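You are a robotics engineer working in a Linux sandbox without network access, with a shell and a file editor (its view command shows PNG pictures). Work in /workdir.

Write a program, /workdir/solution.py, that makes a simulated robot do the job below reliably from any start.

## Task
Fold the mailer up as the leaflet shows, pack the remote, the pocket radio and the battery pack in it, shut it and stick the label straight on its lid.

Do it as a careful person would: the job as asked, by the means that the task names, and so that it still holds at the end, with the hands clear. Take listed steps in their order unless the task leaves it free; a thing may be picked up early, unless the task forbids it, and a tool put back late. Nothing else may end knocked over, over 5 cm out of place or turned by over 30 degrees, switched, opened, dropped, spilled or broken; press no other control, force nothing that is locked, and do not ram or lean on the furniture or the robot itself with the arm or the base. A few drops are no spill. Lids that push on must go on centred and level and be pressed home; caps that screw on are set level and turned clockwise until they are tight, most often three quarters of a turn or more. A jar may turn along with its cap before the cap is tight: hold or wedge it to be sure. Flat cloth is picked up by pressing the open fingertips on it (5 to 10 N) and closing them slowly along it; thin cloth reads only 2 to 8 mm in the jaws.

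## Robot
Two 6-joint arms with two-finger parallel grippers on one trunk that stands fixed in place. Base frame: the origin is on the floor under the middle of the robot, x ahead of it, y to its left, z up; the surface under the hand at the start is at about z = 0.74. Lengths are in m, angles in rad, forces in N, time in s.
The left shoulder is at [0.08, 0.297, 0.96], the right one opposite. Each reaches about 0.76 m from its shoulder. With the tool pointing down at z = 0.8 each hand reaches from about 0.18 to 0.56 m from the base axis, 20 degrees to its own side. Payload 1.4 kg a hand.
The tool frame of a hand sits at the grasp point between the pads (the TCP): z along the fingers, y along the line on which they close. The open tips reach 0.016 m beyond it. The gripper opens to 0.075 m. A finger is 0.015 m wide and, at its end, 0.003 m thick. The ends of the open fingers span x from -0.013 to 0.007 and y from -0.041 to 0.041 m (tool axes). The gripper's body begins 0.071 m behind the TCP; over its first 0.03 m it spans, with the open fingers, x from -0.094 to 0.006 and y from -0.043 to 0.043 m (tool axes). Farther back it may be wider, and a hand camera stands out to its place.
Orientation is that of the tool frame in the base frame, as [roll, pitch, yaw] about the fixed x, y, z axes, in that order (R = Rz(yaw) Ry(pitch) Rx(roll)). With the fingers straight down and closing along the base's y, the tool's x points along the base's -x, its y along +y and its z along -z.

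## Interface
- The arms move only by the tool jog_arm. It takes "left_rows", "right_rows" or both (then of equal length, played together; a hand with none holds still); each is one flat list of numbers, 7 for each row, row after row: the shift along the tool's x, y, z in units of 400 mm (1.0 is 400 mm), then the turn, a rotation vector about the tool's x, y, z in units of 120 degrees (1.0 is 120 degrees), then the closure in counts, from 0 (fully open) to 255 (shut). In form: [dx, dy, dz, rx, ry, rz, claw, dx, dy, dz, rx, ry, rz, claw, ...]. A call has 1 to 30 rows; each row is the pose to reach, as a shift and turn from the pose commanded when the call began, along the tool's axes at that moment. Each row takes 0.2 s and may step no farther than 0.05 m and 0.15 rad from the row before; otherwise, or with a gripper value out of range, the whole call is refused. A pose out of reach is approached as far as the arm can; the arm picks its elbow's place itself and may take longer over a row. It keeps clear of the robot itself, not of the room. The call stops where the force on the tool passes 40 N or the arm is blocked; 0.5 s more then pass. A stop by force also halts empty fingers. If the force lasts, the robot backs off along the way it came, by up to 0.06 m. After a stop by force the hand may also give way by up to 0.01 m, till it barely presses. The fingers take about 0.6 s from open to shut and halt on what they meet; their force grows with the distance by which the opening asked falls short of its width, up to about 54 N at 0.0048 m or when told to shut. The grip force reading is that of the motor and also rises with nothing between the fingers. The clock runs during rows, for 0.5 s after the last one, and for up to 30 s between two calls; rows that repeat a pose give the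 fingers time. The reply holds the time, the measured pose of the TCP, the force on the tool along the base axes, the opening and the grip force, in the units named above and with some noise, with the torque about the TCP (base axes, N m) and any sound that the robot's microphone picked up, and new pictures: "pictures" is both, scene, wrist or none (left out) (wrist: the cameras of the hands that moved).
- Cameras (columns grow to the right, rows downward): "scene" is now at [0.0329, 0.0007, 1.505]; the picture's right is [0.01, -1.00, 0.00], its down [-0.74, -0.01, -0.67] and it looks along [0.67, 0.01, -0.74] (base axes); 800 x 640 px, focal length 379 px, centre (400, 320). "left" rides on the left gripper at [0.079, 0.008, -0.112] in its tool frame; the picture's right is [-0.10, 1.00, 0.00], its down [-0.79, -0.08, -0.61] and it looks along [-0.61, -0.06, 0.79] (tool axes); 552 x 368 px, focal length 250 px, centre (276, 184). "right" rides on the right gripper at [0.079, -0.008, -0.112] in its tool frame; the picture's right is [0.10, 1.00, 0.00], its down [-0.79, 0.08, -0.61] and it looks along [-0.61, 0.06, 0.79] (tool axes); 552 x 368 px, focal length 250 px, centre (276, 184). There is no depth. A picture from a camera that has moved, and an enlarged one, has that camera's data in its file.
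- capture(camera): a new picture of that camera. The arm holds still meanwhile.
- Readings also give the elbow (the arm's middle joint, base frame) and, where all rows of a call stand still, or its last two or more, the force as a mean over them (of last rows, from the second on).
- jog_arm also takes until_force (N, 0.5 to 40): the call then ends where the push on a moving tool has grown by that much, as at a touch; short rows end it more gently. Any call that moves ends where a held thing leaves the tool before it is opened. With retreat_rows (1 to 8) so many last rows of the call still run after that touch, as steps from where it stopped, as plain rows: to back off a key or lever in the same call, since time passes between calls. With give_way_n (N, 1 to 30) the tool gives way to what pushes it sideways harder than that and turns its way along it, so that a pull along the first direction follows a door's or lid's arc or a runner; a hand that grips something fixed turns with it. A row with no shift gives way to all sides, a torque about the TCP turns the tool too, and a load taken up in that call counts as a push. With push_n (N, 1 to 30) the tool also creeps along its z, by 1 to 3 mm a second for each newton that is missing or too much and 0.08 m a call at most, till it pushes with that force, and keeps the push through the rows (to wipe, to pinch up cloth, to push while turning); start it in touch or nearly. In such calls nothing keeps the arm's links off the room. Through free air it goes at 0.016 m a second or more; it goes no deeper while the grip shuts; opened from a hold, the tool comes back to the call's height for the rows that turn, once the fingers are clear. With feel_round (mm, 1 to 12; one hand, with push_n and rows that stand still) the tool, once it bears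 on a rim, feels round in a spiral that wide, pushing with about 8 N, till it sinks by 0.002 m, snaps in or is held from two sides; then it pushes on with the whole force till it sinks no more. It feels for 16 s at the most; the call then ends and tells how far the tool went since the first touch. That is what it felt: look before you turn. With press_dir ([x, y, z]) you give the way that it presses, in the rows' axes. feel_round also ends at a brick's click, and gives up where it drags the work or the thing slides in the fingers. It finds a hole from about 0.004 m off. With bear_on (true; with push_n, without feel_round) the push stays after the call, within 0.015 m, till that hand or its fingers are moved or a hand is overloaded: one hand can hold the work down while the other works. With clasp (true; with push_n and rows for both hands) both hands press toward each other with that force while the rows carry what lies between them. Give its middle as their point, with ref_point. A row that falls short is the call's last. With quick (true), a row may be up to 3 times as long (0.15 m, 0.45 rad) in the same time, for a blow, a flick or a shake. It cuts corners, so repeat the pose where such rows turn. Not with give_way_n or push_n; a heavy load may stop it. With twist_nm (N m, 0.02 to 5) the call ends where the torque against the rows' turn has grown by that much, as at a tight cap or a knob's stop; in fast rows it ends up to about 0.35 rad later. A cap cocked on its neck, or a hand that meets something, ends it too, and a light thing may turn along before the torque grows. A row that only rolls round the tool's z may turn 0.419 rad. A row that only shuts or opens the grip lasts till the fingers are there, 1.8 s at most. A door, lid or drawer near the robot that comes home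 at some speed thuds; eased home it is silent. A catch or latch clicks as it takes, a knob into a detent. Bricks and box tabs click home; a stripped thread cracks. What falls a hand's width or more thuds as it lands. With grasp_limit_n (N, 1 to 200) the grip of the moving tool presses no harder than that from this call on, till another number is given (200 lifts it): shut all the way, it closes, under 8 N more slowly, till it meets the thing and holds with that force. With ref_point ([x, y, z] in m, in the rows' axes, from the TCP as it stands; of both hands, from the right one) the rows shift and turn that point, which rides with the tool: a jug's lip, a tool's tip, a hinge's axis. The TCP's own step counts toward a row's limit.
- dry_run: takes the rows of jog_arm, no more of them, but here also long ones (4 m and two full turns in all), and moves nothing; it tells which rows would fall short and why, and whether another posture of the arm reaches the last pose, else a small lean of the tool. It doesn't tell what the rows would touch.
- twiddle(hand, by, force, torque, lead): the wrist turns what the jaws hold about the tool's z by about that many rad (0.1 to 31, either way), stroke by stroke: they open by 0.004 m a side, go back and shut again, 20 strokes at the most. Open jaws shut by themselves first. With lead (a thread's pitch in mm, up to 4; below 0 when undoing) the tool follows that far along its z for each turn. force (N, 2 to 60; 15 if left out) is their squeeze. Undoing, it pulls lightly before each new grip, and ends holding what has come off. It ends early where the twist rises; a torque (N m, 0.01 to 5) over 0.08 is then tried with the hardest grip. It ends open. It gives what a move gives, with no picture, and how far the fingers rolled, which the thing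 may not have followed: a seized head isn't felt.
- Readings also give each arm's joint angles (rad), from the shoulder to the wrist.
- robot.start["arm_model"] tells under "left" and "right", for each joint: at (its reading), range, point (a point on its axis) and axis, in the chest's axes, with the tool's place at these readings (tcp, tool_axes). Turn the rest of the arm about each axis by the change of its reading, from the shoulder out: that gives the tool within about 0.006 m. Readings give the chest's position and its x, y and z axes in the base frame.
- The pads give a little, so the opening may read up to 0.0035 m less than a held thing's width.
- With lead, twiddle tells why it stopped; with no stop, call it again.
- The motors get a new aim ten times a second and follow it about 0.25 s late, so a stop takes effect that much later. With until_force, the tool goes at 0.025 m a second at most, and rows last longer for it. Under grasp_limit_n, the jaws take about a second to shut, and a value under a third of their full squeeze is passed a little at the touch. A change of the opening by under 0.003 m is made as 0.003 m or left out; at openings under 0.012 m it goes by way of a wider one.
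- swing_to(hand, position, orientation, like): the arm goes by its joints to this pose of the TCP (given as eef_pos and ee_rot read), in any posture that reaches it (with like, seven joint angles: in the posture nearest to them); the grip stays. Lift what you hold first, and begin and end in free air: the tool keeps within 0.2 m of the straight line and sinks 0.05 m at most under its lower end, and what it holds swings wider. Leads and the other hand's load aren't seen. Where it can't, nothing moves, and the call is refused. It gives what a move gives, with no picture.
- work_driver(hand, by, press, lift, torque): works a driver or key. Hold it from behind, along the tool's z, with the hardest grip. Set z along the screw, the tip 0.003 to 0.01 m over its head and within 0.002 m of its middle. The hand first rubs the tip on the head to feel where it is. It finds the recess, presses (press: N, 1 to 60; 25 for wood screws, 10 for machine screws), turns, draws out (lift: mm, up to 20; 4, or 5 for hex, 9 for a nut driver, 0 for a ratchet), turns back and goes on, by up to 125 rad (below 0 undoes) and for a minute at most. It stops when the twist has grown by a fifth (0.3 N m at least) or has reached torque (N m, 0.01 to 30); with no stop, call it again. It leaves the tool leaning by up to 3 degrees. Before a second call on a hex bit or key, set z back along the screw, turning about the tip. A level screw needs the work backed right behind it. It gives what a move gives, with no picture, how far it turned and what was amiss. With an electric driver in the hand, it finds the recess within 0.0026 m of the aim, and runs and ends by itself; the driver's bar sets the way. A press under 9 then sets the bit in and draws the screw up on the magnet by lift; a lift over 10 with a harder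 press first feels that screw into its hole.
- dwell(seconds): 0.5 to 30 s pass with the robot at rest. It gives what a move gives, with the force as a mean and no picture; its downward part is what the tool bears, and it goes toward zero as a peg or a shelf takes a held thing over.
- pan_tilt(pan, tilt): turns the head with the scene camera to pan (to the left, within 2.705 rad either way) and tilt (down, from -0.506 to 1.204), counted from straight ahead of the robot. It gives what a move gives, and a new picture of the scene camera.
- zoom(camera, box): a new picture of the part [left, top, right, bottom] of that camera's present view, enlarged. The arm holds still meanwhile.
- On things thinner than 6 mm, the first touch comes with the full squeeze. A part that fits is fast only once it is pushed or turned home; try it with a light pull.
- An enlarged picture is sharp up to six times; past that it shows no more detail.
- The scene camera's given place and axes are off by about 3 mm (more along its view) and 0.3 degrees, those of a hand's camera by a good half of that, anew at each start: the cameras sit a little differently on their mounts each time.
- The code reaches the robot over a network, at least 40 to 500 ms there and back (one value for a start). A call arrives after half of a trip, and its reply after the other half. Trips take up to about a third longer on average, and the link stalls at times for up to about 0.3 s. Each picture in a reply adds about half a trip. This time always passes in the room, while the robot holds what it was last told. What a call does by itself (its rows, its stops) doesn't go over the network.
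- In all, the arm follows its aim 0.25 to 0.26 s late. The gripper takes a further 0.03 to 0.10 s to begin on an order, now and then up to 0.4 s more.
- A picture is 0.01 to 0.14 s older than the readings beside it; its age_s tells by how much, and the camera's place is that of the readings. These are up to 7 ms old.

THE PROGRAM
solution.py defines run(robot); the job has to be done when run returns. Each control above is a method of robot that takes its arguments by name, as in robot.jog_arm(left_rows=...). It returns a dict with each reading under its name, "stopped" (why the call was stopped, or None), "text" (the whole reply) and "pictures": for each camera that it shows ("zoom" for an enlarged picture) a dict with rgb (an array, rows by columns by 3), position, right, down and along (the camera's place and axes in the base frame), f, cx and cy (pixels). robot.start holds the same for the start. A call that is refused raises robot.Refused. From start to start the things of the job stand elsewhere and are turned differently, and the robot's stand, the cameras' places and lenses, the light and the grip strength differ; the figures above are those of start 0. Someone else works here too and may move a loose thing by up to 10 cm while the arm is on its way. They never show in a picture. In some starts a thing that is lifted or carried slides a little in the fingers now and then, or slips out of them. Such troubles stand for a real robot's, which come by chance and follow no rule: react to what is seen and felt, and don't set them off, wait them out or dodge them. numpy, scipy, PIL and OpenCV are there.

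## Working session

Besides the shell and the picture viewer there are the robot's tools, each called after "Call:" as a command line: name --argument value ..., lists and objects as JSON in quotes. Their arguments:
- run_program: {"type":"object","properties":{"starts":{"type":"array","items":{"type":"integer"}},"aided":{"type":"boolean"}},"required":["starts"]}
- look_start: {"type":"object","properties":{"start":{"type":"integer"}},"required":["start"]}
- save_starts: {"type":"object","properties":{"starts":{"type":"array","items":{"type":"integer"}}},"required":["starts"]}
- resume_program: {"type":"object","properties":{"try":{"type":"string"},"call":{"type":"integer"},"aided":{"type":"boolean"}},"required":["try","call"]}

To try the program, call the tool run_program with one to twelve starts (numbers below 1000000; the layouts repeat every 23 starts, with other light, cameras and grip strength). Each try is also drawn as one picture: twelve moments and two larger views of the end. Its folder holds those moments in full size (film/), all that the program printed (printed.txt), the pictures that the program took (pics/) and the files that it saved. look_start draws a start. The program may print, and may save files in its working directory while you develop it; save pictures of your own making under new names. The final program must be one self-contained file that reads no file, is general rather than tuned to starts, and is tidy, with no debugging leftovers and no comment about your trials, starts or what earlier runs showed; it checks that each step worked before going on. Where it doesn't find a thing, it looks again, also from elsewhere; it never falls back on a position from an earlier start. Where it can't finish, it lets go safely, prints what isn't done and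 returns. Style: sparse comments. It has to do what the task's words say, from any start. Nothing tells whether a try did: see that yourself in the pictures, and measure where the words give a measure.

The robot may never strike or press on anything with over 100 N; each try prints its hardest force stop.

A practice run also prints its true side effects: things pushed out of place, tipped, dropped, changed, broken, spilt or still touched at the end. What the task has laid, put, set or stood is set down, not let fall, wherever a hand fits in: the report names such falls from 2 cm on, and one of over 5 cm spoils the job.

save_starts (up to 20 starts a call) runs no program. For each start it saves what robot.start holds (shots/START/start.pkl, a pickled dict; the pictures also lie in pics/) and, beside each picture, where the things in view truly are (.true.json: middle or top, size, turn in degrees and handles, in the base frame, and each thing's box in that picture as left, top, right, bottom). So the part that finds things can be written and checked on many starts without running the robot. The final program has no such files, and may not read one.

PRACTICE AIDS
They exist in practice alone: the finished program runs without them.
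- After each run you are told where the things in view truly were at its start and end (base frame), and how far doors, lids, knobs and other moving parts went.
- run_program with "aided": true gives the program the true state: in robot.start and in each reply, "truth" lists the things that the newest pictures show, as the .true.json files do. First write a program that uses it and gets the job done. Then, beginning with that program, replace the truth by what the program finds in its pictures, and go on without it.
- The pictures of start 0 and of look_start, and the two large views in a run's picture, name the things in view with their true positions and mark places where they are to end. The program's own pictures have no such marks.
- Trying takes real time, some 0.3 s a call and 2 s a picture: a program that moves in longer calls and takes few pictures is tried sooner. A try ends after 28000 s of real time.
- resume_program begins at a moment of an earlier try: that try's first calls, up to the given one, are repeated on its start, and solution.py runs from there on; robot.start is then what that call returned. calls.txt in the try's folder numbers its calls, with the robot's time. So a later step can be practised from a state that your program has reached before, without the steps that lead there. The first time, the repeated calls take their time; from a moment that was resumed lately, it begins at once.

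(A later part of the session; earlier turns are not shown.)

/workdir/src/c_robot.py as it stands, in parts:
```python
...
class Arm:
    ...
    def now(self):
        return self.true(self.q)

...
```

```bash
cd /workdir; cat > tmp/st.sh <<'E'
#!/bin/bash
# st.sh run first [last]
f=/workdir/runs/$1/log.txt; [ -f $f ] || f=/workdir/runs/$1/printed.txt
awk -v a=$2 -v b=${3:-$2} '/^== STEP/{p=($3>=a && $3<=b)} p' $f | grep -v CHECKPOINT | sed -E -e 's/([0-9]\.[0-9]{3})[0-9]+/\1/g' -e 's/  +/ /g' -e 's/ try 0//' -e 's/(the readings are.*|the commanded pose is now.*)//' | cut -c1-${W:-160}
E
chmod +x tmp/st.sh; for s in 0 1 2 3 4 5 6 7 8 9 10 11; do echo "## $s"; grep -E "^[a-z].*: " runs/052_start$s/log.txt | grep -v "^slide" | cut -c1-80 | uniq -c | tr -s ' ' | tr '\n' ';'; echo; done; tmp/st.sh 052_start5 5 9
```

```text
## 0
 1 crease the back wall: a hand met something; 1 shut the lid: 34 degrees short; 1 shut the lid: 29 degrees short; 1 shut the lid: 31 degrees short; 1 shut the lid: a hand met something; 1 stick the label on: the label is not on the lid; 4 stick the label on: a pose is out of the right arm's reach (-1, 0.200);
## 1
 1 crease the front wall: 14 degrees short; 1 crease the front wall: 2 degrees short; 5 crease the back wall: a hand met something;
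## 2
 5 crease the back wall: 30 degrees short;
## 3
 1 shut the lid: 32 degrees short; 1 shut the lid: 34 degrees short; 1 shut the lid: 30 degrees short; 1 shut the lid: 32 degrees short; 1 shut the lid: 30 degrees short;
## 4
 5 crease the back wall: a hand met something;
## 5
 1 lean the lid back: the front wall is not in the fingers; 1 raise the left side: a hand met something; 4 raise the left side: the mailer is not seen as it should be;
## 6
 1 crease the front wall: 2 degrees short; 1 raise the back wall: 2 degrees short; 1 raise the left side: 14 degrees short; 1 raise the left side: 15 degrees short; 1 stand the lid up: 11 degrees short; 1 shut the lid: 42 degrees short; 4 shut the lid: 30 degrees short;
## 7
 4 crease the front wall: 14 degrees short; 1 crease the front wall: 9 degrees short;
## 8
 1 lay the mailer straight: a hand met something; 1 crease the back wall: a hand met something; 1 fold a right ear in: the right hand did not arrive; 1 fold a right ear in: 56 degrees short; 5 pack the remote: a pose is out of the left arm's reach (-1, 0.198);
## 9
 1 crease the front wall: 10 degrees short; 1 raise the back wall: a hand met something; 1 raise the back wall: the mailer is not seen as it should be; 1 fold a right ear in: a hand met something; 1 lock the right side: 35 degrees short; 2 lock the right side: a hand met something; 1 lock the right side: 36 degrees short; 1 lock the right side: a hand met something;
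## 10
 1 lock the left side: a hand met something; 1 shut the lid: 41 degrees short; 1 shut the lid: 30 degrees short; 1 stick the label on: the label is not on the lid; 4 stick the label on: a pose is out of the right arm's reach (-1, 0.206);
## 11
 1 crease the front wall: 14 degrees short; 1 crease the front wall: 2 degrees short; 1 crease the back wall: a hand met something; 1 raise the front wall: 19 degrees short; 2 lean the lid back: the front wall is not in the fingers; 1 lock the left side: a hand met something; 1 lock the left side: 35 degrees short; 1 lock the left side: a hand met something; 2 lock the left side: the mailer is not seen as it should be;
== STEP 5 raise the back wall
 choose the lid l [0.0, 58.0, -90.0] room 1 slack 0.14 wingL:1@1/fin12
 choose a place to hold the mailer r [205.0, 10.0, 180.0, 35.0, 0.0] room 21 slack 0.51
109 hold r [207 7 3] aim [225 -28 -30] F [0 -3 18] (398 -7 -89) 
110 over 137.209 l [-56 -79 139] aim [-57 -81 138] F [1 4 -1] (398 -7 -89) lid=7
111 down 166.910 l [-37 -50 32] aim [-35 -11 -2] F [-4 -7 9] (398 -7 -89) lid=53 wingL=6 front=5 bearR=-7 back=140
112 pressed 8 167 l [-34 -46 31] aim [-34 -8 -2] F [0 -2 8] (398 -7 -89) flap=-5
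113 pressed 5 164 l [-29 -36 34] aim [-28 -0 8] F [-1 -1 6] (399 -7 -89) 
114 pressed 4 164 l [-29 -36 34] aim [-27 2 12] F [0 -4 4] (399 -7 -89) 
115 pressed 4 164 l [-29 -36 34] aim [-27 2 12] F [-0 -4 5] (399 -7 -89) 
116 pressed 4 164 l [-29 -35 34] aim [-27 2 12] F [-1 -4 5] (399 -7 -89) 
117 pressed 4 164 l [-29 -35 35] aim [-27 2 12] F [-0 -3 5] (399 -7 -89) 
120 LOOK17 share 0.44 unclear at [369 -7 -90] moved [-33 0 -2] err [-36 0 -0] back:96/nan lid:8/32 bearL:-16/-1 wingL:0/7 bearR:-15/-1 | bearR=-1 flap=-1 lid=32
123 LOOK18 try 1 share 0.73 at [408 -6 -90] moved [7 1 -2] err [3 1 -0] back:113/nan bearL:-11/nan bearR:-11/nan wingR:7/-1 | 
== STEP 6 lean the lid back
127 clamped 0.015 r [4 -55 28] aim [20 -64 10] F [0 -2 9] (463 7 -90) front=30 back=82
lean the lid back: the front wall is not in the fingers
 ! 129 jog_arm ["right hand out of reach, approached as far as the arm can: row 1 (row 1: the arm can't take that pose from this posture; short by 0.0 m and 0.0
133 LOOK19 share 0.89 at [475 18 -90] moved [67 24 0] err [3 1 0] | 
137 clamped 0.002 r [11 -54 22] aim [20 -64 10] F [-1 -1 5] (484 26 -90) front=88 back=79
139 LOOK20 share 0.87 at [487 27 -89] moved [12 9 0] err [3 1 1] | 
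141 carried r [17 -64 20] aim [65 -107 -25] F [2 0 22] (394 0 -91) 
142 LOOK21 share 0.93 at [397 1 -91] moved [7 1 -1] err [3 1 0] | 
 choose the lid l [130.0, 65.0, -90.0] room 18 slack 0.38
145 leant l [-72 82 160] aim [-72 81 160] F [-0 -3 2] (394 1 -91) lid=27 back=65
147 LOOK22 share 0.95 at [397 1 -91] moved [0 0 0] err [3 0 0] back:64/65 | 
== STEP 7 fold a left ear in
 choose an ear l [10.0, 0.0, 55.0, 90.0] room 1 slack 0.59 stand:1@0/body12 fearL:1@0/fin4
150 fearL l [-65 -43 28] aim [-64 -44 30] F [-2 -4 1] (394 1 -91) fearL=155
153 LOOK23 share 0.94 at [398 1 -91] moved [0 -0 -0] err [4 0 0] fearL:90/91 | fearL=91
== STEP 8 fold a left ear in
 choose an ear l [-5.0, -35.0, 63.0, 90.0] room 2 slack 0.44 wingL:2@14/fin13
155 bearL l [-63 53 36] aim [-64 57 37] F [-1 -3 2] (394 1 -91) bearL=155
158 LOOK24 share 0.92 at [398 2 -91] moved [0 0 -0] err [4 1 0] bearL:91/91 | bearL=91
== STEP 9 raise the left side
 choose the side l [-35.0, 12.0] room 12 slack 0.53
160 tilted r [32 -78 32] aim [33 -83 31] F [-3 3 -1] (381 -9 -90 t4) 
 ! 163 jog_arm ['stopped in row 8 (right hand): the force on the tool passed its limit at 40 N (
raise the left side: a hand met something
172 LOOK25 share 0.03 unclear at [409 -0 -90] moved [11 -2 1] err [124 240 22] front:91/27 back:81/73 lid:39/26 outerL:-0/nan topL:1/nan fearR:-2/-28 | fearR=-2
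173 LOOK26 try 1 share 0.11 unclear at [479 -56 -121] moved [81 -58 -30] err [194 184 -9] front:85/27 back:89/73 lid:39/26 outerL:-0/nan topL:1/nan fearR:-3/-28
174 LOOK27 try 2 share 0.16 at [393 -259 -119] moved [-5 -261 -29] err [108 -19 -7] front:59/27 lid:43/26 outerL:-73/nan topL:-90/nan fearR:3/-28 | 
raise the left side: the mailer is not seen as it should be
175 LOOK28 share 0.06 unclear at [453 -30 -110] moved [56 -32 -20] err [168 210 2] front:95/27 back:63/73 outerL:-0/nan topL:1/nan fearR:-2/-28 | 
176 LOOK29 try 1 share 0.08 unclear at [479 -55 -121] moved [82 -57 -30] err [194 185 -9] front:85/27 back:83/73 lid:40/26 outerL:-0/nan topL:1/nan fearR:-3/-28
177 LOOK30 try 2 share 0.16 at [393 -259 -119] moved [-5 -261 -29] err [108 -19 -7] front:59/27 lid:43/26 outerL:-81/nan topL:-85/nan fearR:3/-28 | 
raise the left side: the mailer is not seen as it should be
178 LOOK31 share 0.05 unclear at [454 -28 -110] moved [56 -30 -20] err [169 212 2] front:96/27 back:64/73 outerL:-0/nan topL:1/nan fearR:-2/-28 | 
179 LOOK32 try 1 share 0.14 unclear at [477 -53 -120] moved [79 -55 -29] err [192 187 -8] front:86/27 back:89/73 lid:39/26 outerL:-0/nan topL:1/nan fearR:-4/-28
180 LOOK33 try 2 share 0.15 at [393 -259 -119] moved [-5 -261 -29] err [108 -19 -7] front:59/27 lid:45/26 outerL:-81/nan topL:-86/nan fearR:3/-28 | 
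raise the left side: the mailer is not seen as it should be
181 LOOK34 share 0.06 unclear at [458 -41 -113] moved [60 -43 -22] err [173 199 -1] front:93/27 back:65/73 outerL:-0/nan topL:1/nan fearR:-3/-28 | 
182 LOOK35 try 1 share 0.11 unclear at [479 -58 -121] moved [82 -59 -31] err [194 182 -9] front:85/27 back:88/73 lid:39/26 outerL:-0/nan topL:1/nan fearR:-3/-28
183 LOOK36 try 2 share 0.16 at [393 -259 -119] moved [-5 -261 -29] err [108 -19 -7] front:59/27 lid:42/26 outerL:-73/nan topL:-90/nan fearR:3/-28 | 
raise the left side: the mailer is not seen as it should be
GAVE UP raise the left side ['insist:2286']
```

```bash
cd /workdir; for s in 0 3 6 8 9 10 11; do echo "## $s"; W=170 tmp/st.sh 052_start$s 5 | grep -v -e "== " -e "hold r" -e "a place to" | awk '/pressed/{c++; if(c%6!=0) next} 1'; done
```

```text
## 0
143 clamped 0.002 l [-18 -62 10] aim [-20 -64 10] F [0 -1 0] (419 38 -98) front=90
145 LOOK20 share 0.88 at [419 40 -98] moved [2 -0 -0] err [0 2 -0] | 
147 carried l [-22 -65 7] aim [-55 -98 -24] F [-5 1 18] (394 34 -90) 
148 LOOK21 share 0.89 at [394 36 -90] moved [4 6 0] err [0 2 0] | 
153 LOOK22 share 0.90 at [394 31 -90] moved [-1 -5 -0] err [1 2 0] | 
 choose the lid l [0.0, 58.0, -90.0] room -1 slack 0.28 wingL:-1@2/fin12 flap:-0@4/fin6
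157 over 136.670 l [-55 -78 141] aim [-58 -82 139] F [-1 4 1] (394 30 -90) lid=7
158 down 161.283 l [-37 -55 46] aim [-35 -15 4] F [-6 -11 14] (394 30 -90) lid=38 front=43 wingL=7 back=140
164 pressed 4 160 l [-35 -44 45] aim [-27 1 14] F [-3 -2 8] (397 29 -90) 
167 LOOK23 share 0.94 at [399 31 -91] moved [5 0 -1] err [0 2 0] back:87/nan bearL:-3/nan bearR:-2/-1 | bearR=-1 lid=18
## 3
 choose the lid l [0.0, 58.0, -30.0] room 1 slack 0.09 wingL:1@1/fin12
114 over 136.712 l [-57 -78 141] aim [-58 -83 139] F [-1 1 1] (380 -1 -85) lid=7 wingR=-5
115 down 161.060 l [-36 -57 47] aim [-34 -20 0] F [-5 -8 15] (380 -1 -85) lid=33 back=141 wingL=6 front=50 bearR=-8 bearL=-8
121 pressed 4 161 l [-34 -47 44] aim [-26 -2 13] F [-1 -3 9] (384 -1 -86) 
124 LOOK18 share 0.95 at [389 -1 -88] moved [-19 2 5] err [-1 1 -1] back:89/nan bearL:-9/nan bearR:-9/-9 | bearR=-9 lid=14
## 6
 choose the lid l [8.0, 58.0, -90.0] room 0 slack 0.37 wingL:0@1/fin12 flap:0@4/fin6
138 over 137.723 l [-56 -81 139] aim [-57 -83 137] F [1 6 -0] (459 -2 -87) lid=7
139 down 161.533 l [-35 -55 45] aim [-37 -17 -6] F [-7 -14 14] (459 -2 -87) lid=37 front=42 wingL=8 bearR=-8 back=141
145 pressed 4 159 l [-29 -38 45] aim [-27 -0 10] F [-3 -5 9] (460 -2 -87) 
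148 LOOK20 share 0.89 at [453 -1 -87] moved [-2 -1 -0] err [-8 1 -0] back:83/nan bearL:-4/-1 bearR:-4/-1 | bearR=-1 lid=18
raise the back wall: 2 degrees short
 choose the lid l [8.0, 58.0, -90.0] room 19 slack 0.37
152 over 138.127 l [-57 -81 137] aim [-57 -82 137] F [1 4 0] (461 -2 -87) wingL=12 lid=22
153 down 160.700 l [-37 -52 46] aim [-37 -17 -6] F [-7 -12 14] (461 -2 -87) lid=38 wingL=8 bearR=-6
159 pressed 4 159 l [-32 -36 45] aim [-27 -0 10] F [-3 -1 9] (464 -2 -88) 
162 LOOK21 share 0.95 at [465 -3 -90] moved [12 -1 -2] err [-5 0 0] back:86/nan bearL:-2/-1 bearR:-2/-1 | bearR=-1 lid=19
## 8
136 clamped 0.002 l [-20 -63 10] aim [-20 -64 10] F [1 -2 1] (417 17 -98 t1) front=89 back=41
138 LOOK18 share 0.85 at [426 21 -98] moved [3 0 0] err [9 4 0] | 
140 carried l [-21 -63 7] aim [-56 -94 -26] F [0 1 17] (384 5 -90) 
141 LOOK19 share 0.87 at [393 10 -90] moved [3 -0 0] err [9 5 0] | 
146 LOOK20 share 0.90 at [392 8 -89] moved [-1 -1 0] err [9 4 -0] | 
 choose the lid l [0.0, 58.0, -90.0] room 2 slack 0.18 wingL:2@1/fin12
150 over 136.973 l [-56 -78 140] aim [-58 -81 139] F [1 7 -0] (384 4 -89) lid=7
151 down 159.899 l [-37 -53 49] aim [-36 -12 0] F [-6 -8 13] (384 4 -89) lid=38 front=43 wingL=6 back=140
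157 pressed 4 159 l [-33 -46 47] aim [-27 2 13] F [-3 -6 10] (384 4 -90) 
160 LOOK21 share 0.94 at [398 9 -91] moved [7 0 -1] err [8 5 0] back:87/nan bearL:-3/nan bearR:-2/-1 | lid=18
## 9
 choose the lid l [8.0, 65.0, -30.0] room -2 slack 0.23 wingL:-2@1/fin12 flap:1@4/fin6
147 over 136.154 l [-69 -71 136] aim [-57 -83 137] F [-4 5 2] (443 -14 -91 t9) topR=4 bearR=-3 lid=12 wingR=-7
 ! 148 jog_arm ['stopped in row 3 (right hand): the force on the tool passed its limit at 40 N (
raise the back wall: a hand met something
157 LOOK23 share 0.08 unclear at [389 14 -84] moved [-56 21 8] err [59 49 -28] front:67/78 back:3/nan wingL:7/14 | topR=0
158 LOOK24 try 1 share 0.23 unclear at [354 -20 -63] moved [-91 -14 29] err [24 15 -7] front:63/78 back:10/nan | 
159 LOOK25 try 2 share 0.67 at [328 -30 -56] moved [-117 -24 35] err [-2 5 -0] back:62/nan | 
162 clamped 0.002 r [23 -62 6] aim [20 -64 10] F [0 1 3] (331 -34 -57) front=90 back=61 lid=1
164 LOOK26 share 0.60 at [329 -29 -56] moved [2 1 -0] err [-2 5 1] | 
165 LOOK27 try 1 share 0.51 at [330 -29 -56] moved [2 1 -0] err [-1 5 1] | 
166 LOOK28 try 2 share 0.51 at [329 -30 -56] moved [2 0 -0] err [-2 4 1] front:71/90 | 
raise the back wall: the mailer is not seen as it should be
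171 LOOK29 share 0.74 at [331 -27 -56] moved [4 3 -0] err [-2 5 -0] back:59/nan | front=79
174 clamped 0.002 r [22 -63 6] aim [20 -64 10] F [0 -2 1] (334 -31 -56) front=90
176 LOOK30 share 0.62 at [333 -26 -56] moved [1 1 -0] err [-1 5 -0] | 
177 LOOK31 try 1 share 0.51 at [333 -26 -56] moved [2 1 0] err [-1 5 -0] | 
178 LOOK32 try 2 share 0.56 at [332 -27 -56] moved [1 0 0] err [-2 4 -0] | 
180 carried r [26 -67 4] aim [56 -93 -32] F [4 -4 20] (426 -7 -90) back=55
181 LOOK33 share 0.88 at [426 -2 -90] moved [-1 -2 -0] err [-0 5 -0] | 
186 LOOK34 share 0.92 at [426 -1 -90] moved [-0 0 -0] err [-1 6 -0] | 
 choose the lid l [8.0, 58.0, -90.0] room -5 slack 0.24 wingL:-5@2/fin12 flap:1@4/fin6
190 over 137.401 l [-56 -82 141] aim [-57 -82 138] F [0 7 -0] (427 -7 -90) lid=5
191 down 160.688 l [-31 -47 45] aim [-34 -14 -5] F [-7 -14 15] (427 -7 -90) lid=37 front=41 wingL=10 bearR=-9 back=141
197 pressed 4 158 l [-23 -27 43] aim [-26 1 11] F [-1 -2 8] (427 -7 -90) 
200 LOOK35 share 0.91 at [427 -1 -90] moved [1 -0 -0] err [-1 6 1] back:88/nan bearL:-6/-4 bearR:-6/-4 | bearR=-4 lid=18 bearL=-4
## 10
 choose the lid l [0.0, 58.0, -120.0] room 1 slack 0.05 wingL:1@1/fin12
115 over 137.571 l [-56 -79 138] aim [-57 -81 137] F [-0 4 -1] (404 3 -91) lid=7
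116 down 153.633 l [-32 -43 59] aim [-37 -10 -5] F [-6 -9 16] (404 3 -91) lid=24 front=77 wingL=1 bearR=-8 back=141
122 pressed 4 157 l [-24 -25 43] aim [-28 3 10] F [-2 -2 7] (404 3 -91) 
125 LOOK20 share 0.94 at [400 -2 -91] moved [1 0 0] err [-5 -5 0] back:90/nan bearL:-11/-10 bearR:-11/-10 | bearR=-10 lid=16 bearL=-10
## 11
184 clamped 0.002 l [-20 -63 10] aim [-20 -64 10] F [0 1 1] (450 7 -102) front=90
186 LOOK22 share 0.89 at [447 10 -102] moved [1 -0 -0] err [-3 3 0] | 
188 carried l [-20 -64 7] aim [-56 -98 -31] F [-1 -2 15] (429 -3 -90) 
189 LOOK23 share 0.89 at [427 -0 -90] moved [3 -0 0] err [-2 3 0] | 
194 LOOK24 share 0.91 at [427 -1 -90] moved [-0 -1 -0] err [-2 3 0] | 
 choose the lid l [0.0, 58.0, -120.0] room 2 slack 0.21 wingL:2@1/fin12
198 over 137.358 l [-57 -80 139] aim [-57 -81 138] F [0 2 -0] (427 -4 -89) lid=7
199 down 162.866 l [-33 -47 40] aim [-36 -14 -4] F [-2 -1 10] (427 -4 -89) lid=46 front=22 wingL=6 back=140 bearR=-7
205 pressed 4 160 l [-24 -23 38] aim [-27 1 11] F [-1 -1 5] (433 -3 -91) 
208 LOOK25 share 0.67 at [440 -0 -93] moved [13 1 -3] err [-3 3 0] back:89/nan bearL:-4/nan bearR:-4/-1 | bearR=-1 lid=29
211 LOOK26 try 1 share 0.93 at [441 -0 -93] moved [14 1 -3] err [-2 3 0] back:88/nan bearL:-2/nan bearR:-3/nan | 
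```

```bash
cd /workdir; cat src/d_track.py src/e_survey.py
```

```text
# ---------------------------------------------------------------- following the mailer's folds
FOLDS = list(PANELS)[1:]
FLUTED = 0.06
RIM_POINTS, RIM_NORMALS, RIM_IS_CUT = (np.concatenate([r[i] for r in RIMS.values()]) for i in range(3))
RIM_PANEL = np.concatenate([[k] * len(r[0]) for k, r in enumerate(RIMS.values())])
PLATES = [np.array([(*p, z) for p in panel[3] for z in (0, CARD)]) for panel in PANELS.values()]


def hangs_on(name, fold):
    return name is not None and (name == fold or hangs_on(PANELS[name][0], fold))


CARRIES = np.array([[hangs_on(name, fold) for fold in FOLDS] for name in PANELS])
LEVER = np.array([np.linalg.norm(np.cross(RIM_POINTS[CARRIES[RIM_PANEL, k]] - PANELS[n][1], PANELS[n][2]), axis=1).max() for k, n in enumerate(FOLDS)])


class Tracker:
    """Fits the mailer to one picture, by its outline and by the flutes that show in its cut edges.

    A state is the mailer's x, y and yaw, followed by the angle of each fold in rad."""

    def __init__(self, view, mask, middle):
        self.view, self.mask = view, mask
        self.scale = view.f / np.linalg.norm(middle - view.T[:3, 3])
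        self.colour = looks_like(view, 'card')
        self.card = self.colour * (1 - mask)
        light = cv2.GaussianBlur(tints(view)[1], (0, 0), 0.0003 * self.scale)
        a, b = (cv2.Sobel(light, cv2.CV_32F, *d) * self.scale / 8000 for d in ((1, 0), (0, 1)))
        aa, bb, ab = (cv2.GaussianBlur(m, (0, 0), 0.0013 * self.scale) for m in (a * a, b * b, a * b))
        self.flutes = np.sqrt(np.maximum((aa + bb) / 2 - np.hypot((aa - bb) / 2, ab), 0)) * (cv2.blur(self.colour, (5, 5)) > -0.3)

    def frames(self, x):
        return np.array(list(panel_frames(flat_pose(*x[:3]), dict(zip(FOLDS, np.degrees(x[3:])))).values()))

    def shape(self, F):
        shape = np.zeros(self.card.shape, np.uint8)
        for T, plate in zip(F, PLATES):
            cv2.fillConvexPoly(shape, cv2.convexHull(np.round(8 * self.view.project(apply(T, plate))).astype(np.int32)), 1, shift=3)
        return shape

    def rims(self, F):
        """Middles of the rims, their outward normals and the panels' normals."""
        R = F[RIM_PANEL, :3, :3]
        return np.einsum('nij,nj->ni', R, RIM_POINTS + CARD / 2 * UP) + F[RIM_PANEL, :3, 3], np.einsum('nij,nj->ni', R, RIM_NORMALS), R[:, :, 2]

    def in_view(self, uv):
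        return (self.view.sample(self.mask, uv[:, None])[:, 0] < 0.01) & (uv > 4).all(1) & (uv < [self.view.w - 5, self.view.h - 5]).all(1)

    def open_cuts(self, F, P, N):
        """Which rim points lie on cut edges that face the camera and are not hidden."""
        eye = self.view.T[:3, 3]
        rays = P - eye
        rays /= np.linalg.norm(rays, axis=1)[:, None]
        index = np.flatnonzero(RIM_IS_CUT & ((N * rays).sum(1) < -0.45) & self.in_view(self.view.project(P)))
        for k, (T, panel) in enumerate(zip(F, PANELS.values())):
            start, along = (P[index] - T[:3, 3]) @ T[:3, :3], rays[index] @ T[:3, :3]
            back = (start[:, 2] - CARD / 2) / (along[:, 2] + 1e-9)
            hit = start[:, :2] - back[:, None] * along[:, :2]
            index = index[~((back > 0.003) & (RIM_PANEL[index] != k) & (hit > panel[3].min(0)).all(1) & (hit < panel[3].max(0)).all(1))]
        return index

    def score(self, x):
        """How well a state fits, in square millimetres of the picture."""
        F = self.frames(x)
        shape = self.shape(F)
        P, N, _ = self.rims(F)
        uv = self.view.project(P[self.open_cuts(F, P, N)])
        flutes = (np.minimum(self.view.sample(self.flutes, uv[:, None]) / FLUTED, 1) - 0.4).sum() if len(uv) else 0
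        return cv2.mean(self.card, shape)[0] * cv2.countNonZero(shape) * (1000 / self.scale) ** 2 + 50 * flutes

    def locate(self, x, reach, turns):
        """Shift and turn the whole mailer to where its outline fits best."""
        k = 0.003 * self.scale
        pad, best = int(reach / 0.003), (-np.inf, x)
        card = cv2.copyMakeBorder(cv2.resize(self.card, None, fx=1 / k, fy=1 / k, interpolation=cv2.INTER_AREA), *[pad] * 4, cv2.BORDER_CONSTANT, value=0)
        distance = np.hypot(*np.mgrid[-pad:pad + 1, -pad:pad + 1])
        middle = self.view.project(vec(*x[:2], TABLE + 0.03))
        for turn in turns:
            y = x + np.r_[0, 0, turn, 0 * x[3:]]
            shape = cv2.resize(self.shape(self.frames(y)).astype(np.float32), None, fx=1 / k, fy=1 / k, interpolation=cv2.INTER_AREA)
            _, value, _, cell = cv2.minMaxLoc(cv2.matchTemplate(card, shape, cv2.TM_CCORR) - 4 * distance - 100 * abs(turn))
            y[:2] = self.view.on_plane(middle + k * (np.array(cell) - pad), TABLE + 0.03)[:2]
            best = max(best, (value, y), key=lambda b: b[0])
        return best[1]

    def scan(self, x, prior, spread):
        """Try each fold in turn over the angles that it may have."""
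        for k in np.flatnonzero(spread[3:] * LEVER > 0.003) + 3:
            step = 0.004 / LEVER[k - 3]
            count = min(int(3 * spread[k] / step), 20)
            tries = np.repeat([x], 2 * count + 2, 0)
            tries[1:, k] = prior[k] + np.linspace(-3, 3, 2 * count + 1) * spread[k]
            x = max(tries, key=lambda y: self.score(y) - 25 * ((y[k] - prior[k]) / spread[k]) ** 2)
        return x

    def measure(self, x, reach):
        """For rim points: how far the picture's edge lies off (mm), whether one was found, and how they move with the state."""
        view, F = self.view, self.frames(x)
        P, N, U = self.rims(F)
        shape, along, rays = self.shape(F), np.cross(U, N), P - view.T[:3, 3]
        across = np.cross(along, rays)
        across /= np.linalg.norm(across, axis=1)[:, None]
        uv, n = image_normals(view, P, along, across)
        half = CARD / 2 * np.where(RIM_IS_CUT, abs((across * U).sum(1)), 0.8)[:, None] * self.scale
        steps = np.arange(-reach, reach + 1e-6, 0.0004) * self.scale
        found = []
        for s in (-1, 1):
            beyond, within = (view.sample(shape, (uv + s * n * (half + d * self.scale))[:, None])[:, 0] for d in (0.0015, -0.0015))
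            i = np.flatnonzero((beyond == 0) & (within == 1) & self.in_view(uv))
            if len(i):
                offset, strength = edge_search(view, self.colour, (uv + s * n * half)[i], s * n[i], reach * self.scale, self.mask)
                found.append((i, s * offset, strength > 0.7))
        i = self.open_cuts(F, P, N)
        if len(i):
            profile = view.sample(self.flutes, uv[i, None] + n[i, None] * steps[:, None]) * (1 - 0.3 * (steps / steps[-1]) ** 2)
            peak = profile.argmax(1)
            found.append((i, steps[peak], (profile.max(1) > 0.6 * FLUTED) & (peak > 0) & (peak < len(steps) - 1)))
        i, offset, seen = (np.concatenate(part) for part in zip(*found)) if found else (np.zeros(0, int),) * 3
        pivots, axes = (np.array([T[:3] @ np.r_[PANELS[name][k], k == 1] for T, name in zip(F[1:], FOLDS)]) for k in (1, 2))
        turning = np.einsum('nkj,nj->nk', np.cross(axes, P[i, None] - pivots), across[i]) * CARRIES[RIM_PANEL[i]]
        J = np.c_[across[i, :2], np.cross(P[i] - F[0, :3, 3], across[i])[:, 2], turning]
        return 1000 * offset / self.scale, seen.astype(bool), 1000 * J

    def refine(self, x, prior, spread, reaches):
        """The fitted state, its uncertainty, and the share of the edges in view that fit it."""
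        for reach in reaches:
            offset, seen, J = self.measure(x, reach)
            step = np.zeros(len(x))
            for _ in range(4):
                weight = seen / (1 + ((offset - J @ step) / (350 * reach)) ** 2) / 4
                H = J.T * weight @ J + np.diag(spread ** -2.0)
                step = np.linalg.solve(H, J.T @ (weight * offset) + (prior - x) / spread ** 2)
            x = x + step
        return x, np.sqrt(np.diag(np.linalg.inv(H))), np.sum(seen & (abs(offset - J @ step) < 1.6)) / (len(seen) + 10)

    def fit(self, prior, spread, reach=0.03, turns=(0, -0.05, 0.05)):
        """The best of several tries, from different first guesses."""
        def guesses():
            located = self.locate(prior, reach, turns)
            yield located
            yield prior
            yield self.locate(self.scan(located, prior, spread), reach, turns)
            for d in ((0.01, 0), (-0.01, 0), (0, 0.01), (0, -0.01)):
                yield located + np.r_[d, 0 * prior[2:]]
        best = (-np.inf,)
        for k, x in enumerate(guesses()):
            for reaches in ((0.008, 0.006, 0.004), (0.005, 0.004, 0.003, 0.003)):
                x, doubt, share = self.refine(self.scan(x, prior, spread), prior, spread, reaches)
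            best = max(best, (self.score(x) - 25 * np.sum(((x - prior) / spread) ** 2), x, doubt, share), key=lambda b: b[0])
            if best[3] > (0.88, 0.82, 0.75)[min(k, 2)]:
                break
        return best[1:]


# ---------------------------------------------------------------- getting ready
FEEDER = vec(0.12, 0.118, 0.075)


def rest_pose(arm):
    return tool_at(vec(0.2, arm.side * (0.47 if arm.side > 0 else 0.42), 0.98), -UP, vec(-1, -0.8 * arm.side, 0))


def corners(B, angles):
    F = panel_frames(B, angles)
    return np.vstack([apply(F[n], np.c_[p[3], np.zeros(len(p[3]))]) for n, p in PANELS.items()])


def azimuth_from(arm, point):
    d = point - arm.chain.point[0]
    return np.degrees(np.arctan2(d[1], d[0]))


class Job:
    def __init__(self, robot):
        self.bot = Robot(robot)
        self.left, self.right = self.bot.arms
        self.B, self.angles, self.locked, self.holder = None, dict.fromkeys(FOLDS, 0.0), set(), None
        self.things, self.places, self.stations = {}, {}, {}

    def at(self, x, y, z):
        """A point given in mm in the mailer's frame."""
        return apply(self.B, vec(x, y, z) / 1000)

    def way(self, *d):
        """A vector given along the mailer's axes."""
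        return self.B[:3, :3] @ vec(*d)

    def on(self, panel, x, y, z, **angles):
        """Where a point of the flat blank is now, or at the given angles; in mm in the mailer's frame."""
        return apply(panel_frames(np.eye(4), {**self.angles, **angles})[panel], vec(x, y, z) / 1000) * 1000

    def normal(self, panel, **angles):
        return panel_frames(self.B, {**self.angles, **angles})[panel][:3, 2]

    def half_width(self, s):
        return 105 if self.angles.get('outer' + 'LR'[s > 0], 0) > 30 else 238

    def tool(self, tip, azimuth, tilt, roll=0.0):
        """Tool pose in the mailer's frame; at roll 0 the camera trails under the hand, at 90 it is on its left."""
        T = tool_at(vec(*tip) / 1000, heading(azimuth, tilt), heading(azimuth, tilt - 90))
        return self.B @ T @ pose(rot([0, 0, rad(roll)]))

    def tip_of(self, arm):
        return apply(inv(self.B), arm.tip) * 1000

    def park(self, *arms):
        self.bot.travel({a: rest_pose(a) for a in arms or self.bot.arms})

    def survey(self):
        """Find the blank, and level the head camera on it."""
        bot = self.bot
        self.park()
        for target in (vec(0.44, 0, TABLE), vec(0.44, 0.25, TABLE), vec(0.44, -0.25, TABLE)):
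            view = bot.turn_head(target)
            view.table = bot.table = table_tint([view])
            B = find_blank(view, robot_mask(view, bot.arms))
            if B is None:
                continue
            view = bot.overview(corners(B, {}))
            mask = robot_mask(view, bot.arms, 15)
            T, _, share = camera_from_blank(view, B, mask, (40, 25, 15, 8, 4, 3), (0.1, 0.1))
            if share > 0.6:
                seen = view.T @ inv(T) @ B
                self.B = flat_pose(*view.on_plane(view.project(seen[:3, 3]), TABLE)[:2], yaw_of(seen))
                bot.head_fix = self.B @ inv(seen)
                print('blank', self.B[:3, 3], np.degrees(yaw_of(self.B)), 'fix', seen[:3, 3] - self.B[:3, 3], np.degrees(rotvec(bot.head_fix[:3, :3])), share)
                return
        raise Trouble('the flat mailer was not found')

    def sight(self, arm, view, reaches, doubt):
        T, cov, share = camera_from_blank(view, self.B, robot_mask(view, self.bot.arms, 8), reaches, doubt)
        if share > 0.75:
            cov = cov + np.diag([0.002 ** 2] * 3 + [0.0005 ** 2] * 3)
            return arm.q, T, np.linalg.cholesky(np.linalg.inv(cov)).T

    def learn_arm(self, arm):
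        """Look at the blank from several postures and fit the arm's errors."""
        bot, views, arm.sights = self.bot, [], []
        middle = apply(self.B, [0, 0.05, 0]) * 0.5 + vec(0.4, 0, TABLE) * 0.5
        for dx, dy, z, tilt, swing, roll in ((-0.04, 0.10, 0.95, 0, 0, 0), (0.02, 0.02, 0.90, 15, 15, 50), (0.03, -0.06, 0.87, 30, 0, 85),
                                             (-0.08, -0.04, 0.85, 10, -25, 30), (-0.09, 0.08, 0.86, 10, -30, -40),
                                             (0.0, 0.05, 0.85, 25, 10, -85), (0.06, 0.11, 0.88, 20, -20, -45), (-0.02, 0.0, 0.92, 12, 20, 0)):
            tip = vec(middle[0] + dx, middle[1] + arm.side * dy, z)
            azimuth = azimuth_from(arm, tip)
            reach = np.linalg.norm((tip - arm.chain.point[0])[:2])
            out = heading(azimuth, 90)
            along = rot(out * rad(swing * arm.side)) @ heading(azimuth, max(tilt, 250 * (reach - 0.44)))
            T = tool_at(tip, along, -out) @ pose(rot([0, 0, rad(roll * arm.side)]))
            T = arm.true(arm.joints_for(T, arm.chain.at, 0.08)[0])
            view = bot.hand_view(arm, bot.travel({arm: (T, OPEN)}, pictures='wrist'))
            views.append(view)
            sight = self.sight(arm, view, (36, 28, 20, 12, 8, 5, 3) if len(arm.sights) < 2 else (12, 8, 5, 3), (0.2, 0.03))
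            if sight:
                arm.sights.append(sight)
                arm.calibrate()
        arm.fingertips, arm.table = find_fingertips(arm, views), table_tint(views)
        misfit = arm.calibrate()
        print(arm.hand, len(arm.sights), len(arm.fingertips), 'rms', misfit.std(), 'base', arm.error[:6] * 1e3, np.degrees(arm.error[6:]), 'cam', (inv(arm.mount) @ arm.camera)[:3, 3] * 1e3)
        if len(arm.sights) < 4:
            raise Trouble(f'the {arm.hand} hand camera did not see the mailer')

    def measure_room(self):
        """The table's edges, the wall at its right end, and the leaflet."""
        view = self.bot.overview()
        self.low, self.high = find_table(view, robot_mask(view, self.bot.arms))
        self.things['wall'] = pose(p=(0.5, self.low[1] - 1.01, 1)), vec(1, 1, 1)
        self.things['leaflet'] = find_leaflet(view) or (pose(p=(1.78, 0, 1)), vec(1, 1, 1))

    def get_ready(self):
        self.survey()
        self.measure_room()
        for name in ('label', *PACKING):
            self.search(name)
        for arm in self.bot.arms:
            B = self.B
            self.learn_arm(arm)
            self.park(arm)
            self.look()
            if not near_to(B, self.B, 0.004, 1.2):
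                raise Trouble('the mailer has moved')
            self.B = B

    def note(self, name, F):
        """Keep a thing's place, and the block that the hands must avoid."""
        if name == 'label':
            F = F @ pose(rot([0, 0, np.pi * (F[0, 1] < 0)]))
            self.things['feeder'] = F @ pose(p=(0, 0.027, -FEEDER[2] / 2)), FEEDER / 2
        else:
            self.things[name] = F @ pose(p=SIZES[name] * UP / 2), SIZES[name] / 2
        self.places[name] = F
        return F

    def spot(self, view, name, near=None, z=None):
        """Find a thing in a picture: anywhere on the table, or near a place."""
        low, high = self.low, np.minimum(self.high, [0.85, 1])
        if near is not None:
            low, high = np.maximum(low, near[:2] - 0.17), np.minimum(high, near[:2] + 0.17)
        shun = [self.things[n] for n in ('leaflet', 'feeder')[:1 + (name != 'label')] if n in self.things and self.things[n][1][0] < 0.5]
        z = z or TABLE + FEEDER[2] * (name == 'label')
        return find_thing(view, robot_mask(view, self.bot.arms, 6), name, low, high, shun, z)

    def free_view(self):
        for arm in self.bot.arms:
            if arm is not self.holder and apart(arm.now, rest_pose(arm))[0] > 0.05:
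                go(self, arm, rest_pose(arm))

    def search(self, name):
        """Look for a thing from above; failing that with the hands away, and then by a hand camera."""
        bot, arm = self.bot, self.right if name == 'label' else self.left
        middle = vec(0.48, 0.3 * arm.side, TABLE)

        def views():
            half = middle + block_corners(vec(0.5, 0.7, 0))
            yield bot.overview(half, 0)
            self.free_view()
            yield bot.overview(half, 0)
            yield bot.overview()
            for dy in (0, 0.15, -0.15):
                go(self, arm, tool_at(middle + vec(-0.1, dy, 0.22), heading(0, 50), UP), OPEN)
                yield bot.hand_view(arm)
        for view in views():
            F = self.spot(view, name)
            audit_thing(self, view, name, F)
            if F is not None:
                return self.note(name, F)
        raise Trouble(f'the {name} was not found')

    def look(self, **expected):
        """Fit the mailer anew. The folds named have just been worked on and should be near the angles given."""
        bot = self.bot
        doubts = {n: 6 if abs(a) > 8 or n in ('lid', 'wingL', 'wingR') else 2 for n, a in self.angles.items()}
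        doubts.update({n: 0.5 for n in self.locked})
        doubts.update({n: max(14, abs(a - self.angles[n]) / 3) for n, a in expected.items()})
        self.angles.update(expected)
        prior = np.r_[self.B[:2, 3], yaw_of(self.B), rad([self.angles[n] for n in FOLDS])]
        spread = np.r_[0.02, 0.02, 0.1, rad([doubts[n] for n in FOLDS])]
        for attempt, (margin, reach, turns) in enumerate(((0.1, 0.03, 1), (0.15, 0.06, 5), (0.45, 0.13, 12))):
            if attempt:
                self.free_view()
                spread = spread * np.r_[2, 2, 2, [1.4] * len(FOLDS)]
            view = bot.overview(corners(self.B, self.angles), margin)
            x, doubt, share = Tracker(view, robot_mask(view, bot.arms, 4), self.at(0, 0, 40)).fit(prior, spread, reach, 0.05 * np.arange(-turns, turns + 1))
            doubt = dict(zip(['x', 'y', 'yaw'] + FOLDS, doubt))
            clear = max(doubt['x'], doubt['y']) < 0.0015 and all(doubt[n] < rad(4) for n in expected if n[:3] not in ('top', 'inn'))
            audit(self, view, prior, spread, x, expected, share, clear, attempt)
            if share > (0.72, 0.65, 0.55)[attempt] and (clear or attempt):
                self.B, self.angles = flat_pose(*x[:3]), dict(zip(FOLDS, np.degrees(x[3:])))
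                return
        raise Trouble('the mailer is not seen as it should be')
```

```bash
cd /workdir; echo "## 11"; tmp/st.sh 052_start11 4 | grep -v -e "hold r" -e choose;  tmp/st.sh 052_start11 6 | head -12; tmp/st.sh 052_start11 13 15 | grep -v "LOOK.*try" | head -90
```

```text
## 11
== STEP 4 raise the front wall
 ! 141 jog_arm ['left hand out of reach, approached as far as the arm can: row 9 (row 9: the arm would meet the other arm; short by 0.007 m and 0.017 rad)']
142 front 86 l [-47 -55 55] aim [-44 -46 60] F [-4 -5 0] (439 7 -91) front=48
146 LOOK17 share 0.84 at [437 10 -91] moved [12 7 -7] err [-2 3 0] front:25/26 | front=26
151 front 140 l [-47 -9 36] aim [-40 18 44] F [-5 -11 4] (460 16 -101) front=80 back=42
155 LOOK18 share 0.83 at [458 19 -102] moved [21 10 -11] err [-2 3 -1] front:43/44 | front=44
raise the front wall: 19 degrees short
slide {'left': array([-0.14 , -0.06 , 0.003]), 'right': array([ 0.2 , -0.02 , 0.003])} 4 [0.424 0. ] -90.0
158 down l [-141 -62 2] aim [-141 -67 -10] F [1 3 8] (460 16 -101) fearL=-4
158 down r [209 -29 3] aim [203 -24 -9] F [-1 2 8] (460 16 -101) 
159 slid lag [-3.275 2.987 0.328] l [-94 -117 3] aim [-91 -140 -8] F [0 7 4] (427 -2 -91) 
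159 slid lag [10.518 6.841 0.446] r [240 -15 3] aim [245 -5 -8] F [-2 -1 4] (427 -2 -91) 
161 LOOK19 share 0.90 at [425 1 -91] moved [-3 -1 1] err [-2 3 0] | fearL=-1
166 front 86 l [-37 -21 73] aim [-31 3 88] F [-5 -8 1] (436 2 -95) front=88
170 LOOK20 share 0.84 at [434 5 -95] moved [9 4 -5] err [-2 3 -0] front:49/50 | front=50
175 front 140 l [-37 19 53] aim [-39 18 44] F [-2 -4 4] (449 7 -102) front=133
179 LOOK21 share 0.86 at [446 10 -102] moved [12 5 -6] err [-3 3 0] front:76/76 | front=76
== STEP 6 lean the lid back
 ! 214 jog_arm ['the right forearm leant on something, up to 4 N']
214 clamped 0.0 r [24 -72 6] aim [20 -64 10] F [1 -2 1] (499 -12 -93 t12) front=12 back=82
lean the lid back: the front wall is not in the fingers
219 LOOK27 share 0.87 at [497 -13 -91] moved [56 -13 2] err [-2 3 -0] | 
222 clamped 0.007 r [9 -50 48] aim [20 -64 10] F [1 0 14] (533 -2 -92) front=72 flap=1
lean the lid back: the front wall is not in the fingers
227 LOOK28 share 0.84 at [552 0 -90] moved [55 14 1] err [-2 2 0] | 
230 clamped 0.002 r [20 -64 14] aim [20 -64 10] F [1 -3 4] (555 4 -90) front=90 back=78
232 LOOK29 share 0.86 at [553 6 -90] moved [1 6 -0] err [-2 2 -0] | 
234 carried r [28 -63 11] aim [61 -93 -31] F [-0 1 20] (431 -4 -90) 
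235 LOOK30 share 0.93 at [429 -1 -90] moved [5 -1 -0] err [-2 3 -0] | 
== STEP 13 stand the back wall up
 choose the lid r [180.0, 50.0, 45.0] room 15 slack 0.14
306 upright r [79 64 160] aim [75 5 136] F [-0 14 4] (428 31 -92 t2) wingR=-9 lid=36 topR=30 flap=-13
308 LOOK42 share 0.91 at [427 35 -91] moved [-3 -2 -1] err [-2 3 -0] back:81/80 topL:30/23 topR:52/27 innerR:1/24 | wingR=-2 back=80 topR=27
== STEP 14 lock the right side
311 carried l [-13 -70 18] aim [-60 -120 -23] F [2 -0 20] (427 42 -90) lid=28 outerR=47
312 LOOK43 share 0.91 at [425 45 -90] moved [1 -5 0] err [-2 3 0] topL:30/23 innerL:3/10 | 
 choose the side r [-25.0, 20.0] room -28 slack 0.79 flap:-28@3/arm7 wingR:-23@3/body0 lid:-22@3/body1
314 roll (np.float64(48.776), np.float64(52.800), 42, 42, 0.06, 2) r [164 -28 70] aim [158 -21 76] F [0 -0 -1] (427 42 -90) outerR=52
315 roll (72, np.float64(71.400), 42, 30, 0.06, 3) r [121 -29 73] aim [116 -26 73] F [1 5 -0] (428 42 -90) topR=34 innerR=28 outerR=80 bearR=87
316 roll (88, 90, 42, 12, 0.056, 4) r [99 -31 59] aim [99 -32 54] F [3 -2 4] (428 42 -90) topR=63 innerR=44 outerR=91 bearR=96
 ! 317 jog_arm ['the right forearm leant on something, up to 7 N']
317 roll (90, 98, 40, 0, 0.054, 6) r [96 -32 64] aim [99 -37 49] F [6 -5 6] (428 42 -90) 
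 ! 318 jog_arm ['the right forearm leant on something, up to 12 N']
318 roll (90, 118, 42, 0, 0.052, 8) r [90 -26 59] aim [101 -42 31] F [4 -5 9] (428 43 -90) topR=59 innerR=50
 ! 319 jog_arm ['the right forearm leant on something, up to 16 N']
319 roll (90, 135, 42, 0, 0.042, 10) r [86 -25 57] aim [105 -47 17] F [7 -6 11] (428 43 -89) innerR=56 bearR=93
 ! 320 jog_arm ['the right forearm leant on something, up to 15 N']
320 gap 0.033 0.033 2.2 r [83 -16 54] aim [94 -34 9] F [4 -5 14] (434 48 -88) topR=49 innerR=74 fearR=101 bearR=96 lid=31
 ! 321 jog_arm ['the right forearm leant on something, up to 19 N']
321 gap 0.026 0.026 7.3 r [88 -14 53] aim [98 -34 9] F [3 -3 15] (435 48 -88) topR=42 fearR=98 innerR=92
 ! 322 jog_arm ['the right forearm leant on something, up to 20 N']
322 gap 0.019 0.020 13.8 r [90 -14 53] aim [101 -34 9] F [1 -3 16] (435 48 -88) topR=37 fearR=95 innerR=105 bearR=93
 ! 323 jog_arm ['the right forearm leant on something, up to 17 N']
323 gap 0.014 0.017 28.4 r [92 -14 53] aim [101 -29 14] F [2 -3 11] (435 48 -88) fearR=91 innerR=112
 ! 324 jog_arm ['the right forearm leant on something, up to 17 N']
324 gap 0.010 0.015 37.1 r [93 -14 53] aim [107 -36 2] F [3 -4 16] (435 48 -88) innerR=115
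 ! 325 jog_arm ['the right forearm leant on something, up to 18 N']
325 gap 0.010 0.014 30.8 r [96 -17 47] aim [112 -44 -16] F [3 -5 26] (435 48 -88) topR=40
 ! 326 dwell ['the right forearm leant on something, up to 15 N']
 ! 327 jog_arm ['the right forearm leant on something, up to 22 N']
327 gap 0.014 0.017 31.1 r [91 -10 52] aim [101 -29 14] F [9 -10 5] (437 49 -88) topR=37
 ! 328 jog_arm ['the right forearm leant on something, up to 23 N']
328 gap 0.01 0.016 35.8 r [93 -10 51] aim [107 -36 2] F [4 -4 13] (437 49 -88) 
 ! 329 jog_arm ['the right forearm leant on something, up to 24 N']
329 gap 0.01 0.014 29.9 r [94 -11 46] aim [112 -44 -16] F [4 -6 20] (437 49 -88) topR=43
 ! 330 dwell ['the right forearm leant on something, up to 25 N']
 ! 331 jog_arm ['the right forearm leant on something, up to 25 N']
331 gap 0.014 0.017 29.3 r [91 -7 51] aim [101 -29 14] F [7 -5 3] (438 49 -88) topR=39
 ! 332 jog_arm ['the right forearm leant on something, up to 25 N']
332 gap 0.009 0.015 36.8 r [92 -8 50] aim [108 -36 2] F [5 -5 10] (438 49 -88) 
 ! 333 jog_arm ['the right forearm leant on something, up to 27 N']
333 gap 0.009 0.013 29.9 r [94 -9 45] aim [113 -44 -16] F [7 -7 16] (438 49 -88) topR=44
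 ! 334 dwell ['the right forearm leant on something, up to 27 N']
 ! 335 jog_arm ['the right forearm leant on something, up to 27 N']
335 gap 0.014 0.017 26.0 r [91 -4 50] aim [101 -29 14] F [8 -6 3] (439 49 -88) topR=40
 ! 336 jog_arm ['the right forearm leant on something, up to 26 N']
336 gap 0.009 0.014 37.4 r [93 -4 49] aim [108 -36 2] F [5 -4 9] (440 49 -88) front=82 topR=44
 ! 337 jog_arm ['the right forearm leant on something, up to 27 N']
337 gap 0.009 0.011 22.6 r [95 -5 45] aim [113 -44 -16] F [7 -7 15] (440 50 -88) innerR=123 bearR=90
 ! 338 dwell ['the right forearm leant on something, up to 27 N']
 ! 339 jog_arm ['the right forearm leant on something, up to 26 N']
 ! 340 jog_arm ['the right forearm leant on something, up to 13 N', 'stopped in row 3 (right hand): the held thing left the tool; 
343 LOOK44 share 0.76 at [440 52 -87] moved [15 7 3] err [-2 3 -0] back:78/nan outerR:93/52 topR:93/32 innerR:144/72 | innerR=72 topR=32 outerR=52 bearR=83
== STEP 15 lock the left side
350 LOOK45 share 0.56 at [443 56 -88] moved [2 4 -1] err [-1 3 1] topL:31/21 innerL:3/10 | 
355 clamped 0.002 r [5 -44 33] aim [20 -64 10] F [0 -2 5] (467 64 -88) front=85 lid=27
357 LOOK48 share 0.87 at [466 67 -88] moved [24 11 0] err [-1 3 -0] bearR:90/83 outerR:90/50 topR:85/31 innerR:95/72 | 
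359 carried r [15 -66 30] aim [70 -115 -34] F [2 -1 21] (433 51 -90) 
360 LOOK49 share 0.90 at [431 54 -90] moved [7 4 0] err [-2 3 0] bearR:90/83 outerR:90/50 topR:85/31 innerR:95/72 | 
 choose the side l [-35.0, 20.0] room -27 slack 0.69 flap:-27@3/arm7 wingL:-24@3/body1 lid:-21@2/fin13
362 roll (np.float64(49.977), np.float64(32.491), 42, 42, 0.06, 2) l [-173 -38 75] aim [-170 -30 77] F [-2 3 -2] (433 51 -90) outerL=53
363 roll (72, np.float64(61.245), 42, 30, 0.06, 3) l [-124 -42 76] aim [-119 -36 80] F [-2 4 -0] (433 51 -90) topL=27 outerL=85
364 roll (88, 90, 42, 12, 0.056, 4) l [-105 -46 66] aim [-97 -44 57] F [-6 -3 10] (433 51 -90) topL=47 fearL=135 outerL=94 innerL=45 bearL=103
365 roll (90, 98, 40, 0, 0.054, 6) l [-103 -47 70] aim [-96 -50 52] F [-4 -0 14] (433 51 -90) fearL=139 innerL=48
366 roll (90, 118, 42, 0, 0.052, 8) l [-103 -48 68] aim [-98 -56 36] F [-5 -1 24] (433 51 -90) topL=41 fearL=136 innerL=60
367 roll (90, 135, 42, 0, 0.042, 10) l [-99 -49 63] aim [-101 -61 23] F [-3 -3 30] (433 51 -90) fearL=132
 ! 368 jog_arm ['stopped in row 6 (left hand): the force on the tool passed its limit at 40 N (
lock the left side: a hand met something
377 LOOK50 share 0.29 at [422 28 -80] moved [-9 -26 9] err [-30 4 -6] outerL:67/52 innerL:2/31 | innerL=31 topL=24 fearL=87 outerL=52
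382 clamped 0.002 r [16 -62 16] aim [20 -64 10] F [0 -3 2] (455 28 -74) front=89 back=77
384 LOOK53 share 0.91 at [453 31 -74] moved [3 5 0] err [-2 3 0] bearR:90/83 outerR:90/50 topR:85/31 innerR:95/72 | 
386 carried r [21 -63 14] aim [63 -96 -37] F [-0 0 19] (431 46 -90) 
387 LOOK54 share 0.86 at [429 49 -90] moved [5 -1 -0] err [-2 3 -0] bearR:90/83 outerR:91/50 topR:85/31 innerR:95/72 | 
 choose the side l [-35.0, 28.0] room -28 slack 0.67 flap:-28@3/arm7 wingL:-7@2/fin13 lid:-4@2/fin13
389 roll (np.float64(51.009), np.float64(59.891), 42, 42, 0.06, 2) l [-150 -30 64] aim [-150 -30 75] F [-0 -2 -2] (431 46 -90) outerL=63 bearL=90
390 roll (72, np.float64(74.945), 42, 30, 0.06, 3) l [-111 -32 66] aim [-114 -37 71] F [-2 4 1] (431 46 -90) topL=33 fearL=90 outerL=90 innerL=37
391 roll (88, 90, 42, 12, 0.056, 4) l [-90 -36 54] aim [-97 -46 55] F [-4 -4 3] (431 46 -90) topL=53 innerL=60 bearL=95
392 roll (90, 98, 40, 0, 0.054, 6) l [-87 -40 50] aim [-98 -54 50] F [-3 -4 4] (431 46 -90) innerL=72
393 roll (90, 118, 42, 0, 0.052, 8) l [-86 -44 34] aim [-100 -61 33] F [3 2 4] (431 46 -90) innerL=89 topL=45 bearL=92
 ! 394 jog_arm ['stopped in row 2 (left hand): the held thing left the tool; 
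396 roll (90, 135, 42, 0, 0.042, 10) l [-86 -43 29] aim [-103 -67 20] F [1 3 1] (432 46 -90) innerL=99 bearL=89
 ! 397 jog_arm ['stopped in row 6 (left hand): the held thing left the tool; 
399 gap 0.033 0.031 3.8 l [-89 -38 23] aim [-93 -48 10] F [-1 -2 10] (433 46 -90) innerL=111
 ! 400 jog_arm ['stopped in row 2 (left hand): the held thing left the tool; 
 ! 401 jog_arm ['stopped in row 2 (left hand): the held thing left the tool; 
404 gap 0.026 0.026 1.8 l [-92 -35 21] aim [-97 -48 10] F [-1 -2 6] (434 47 -90) innerL=115
405 gap 0.019 0.017 3.4 l [-96 -34 19] aim [-100 -48 10] F [1 1 4] (434 47 -90) front=86 innerL=122 topL=48
 ! 406 jog_arm ['stopped in row 3 (left hand): the held thing left the tool; 
408 gap 0.014 0.013 4.3 l [-98 -33 19] aim [-100 -41 15] F [-0 2 2] (435 47 -90) topL=53
```

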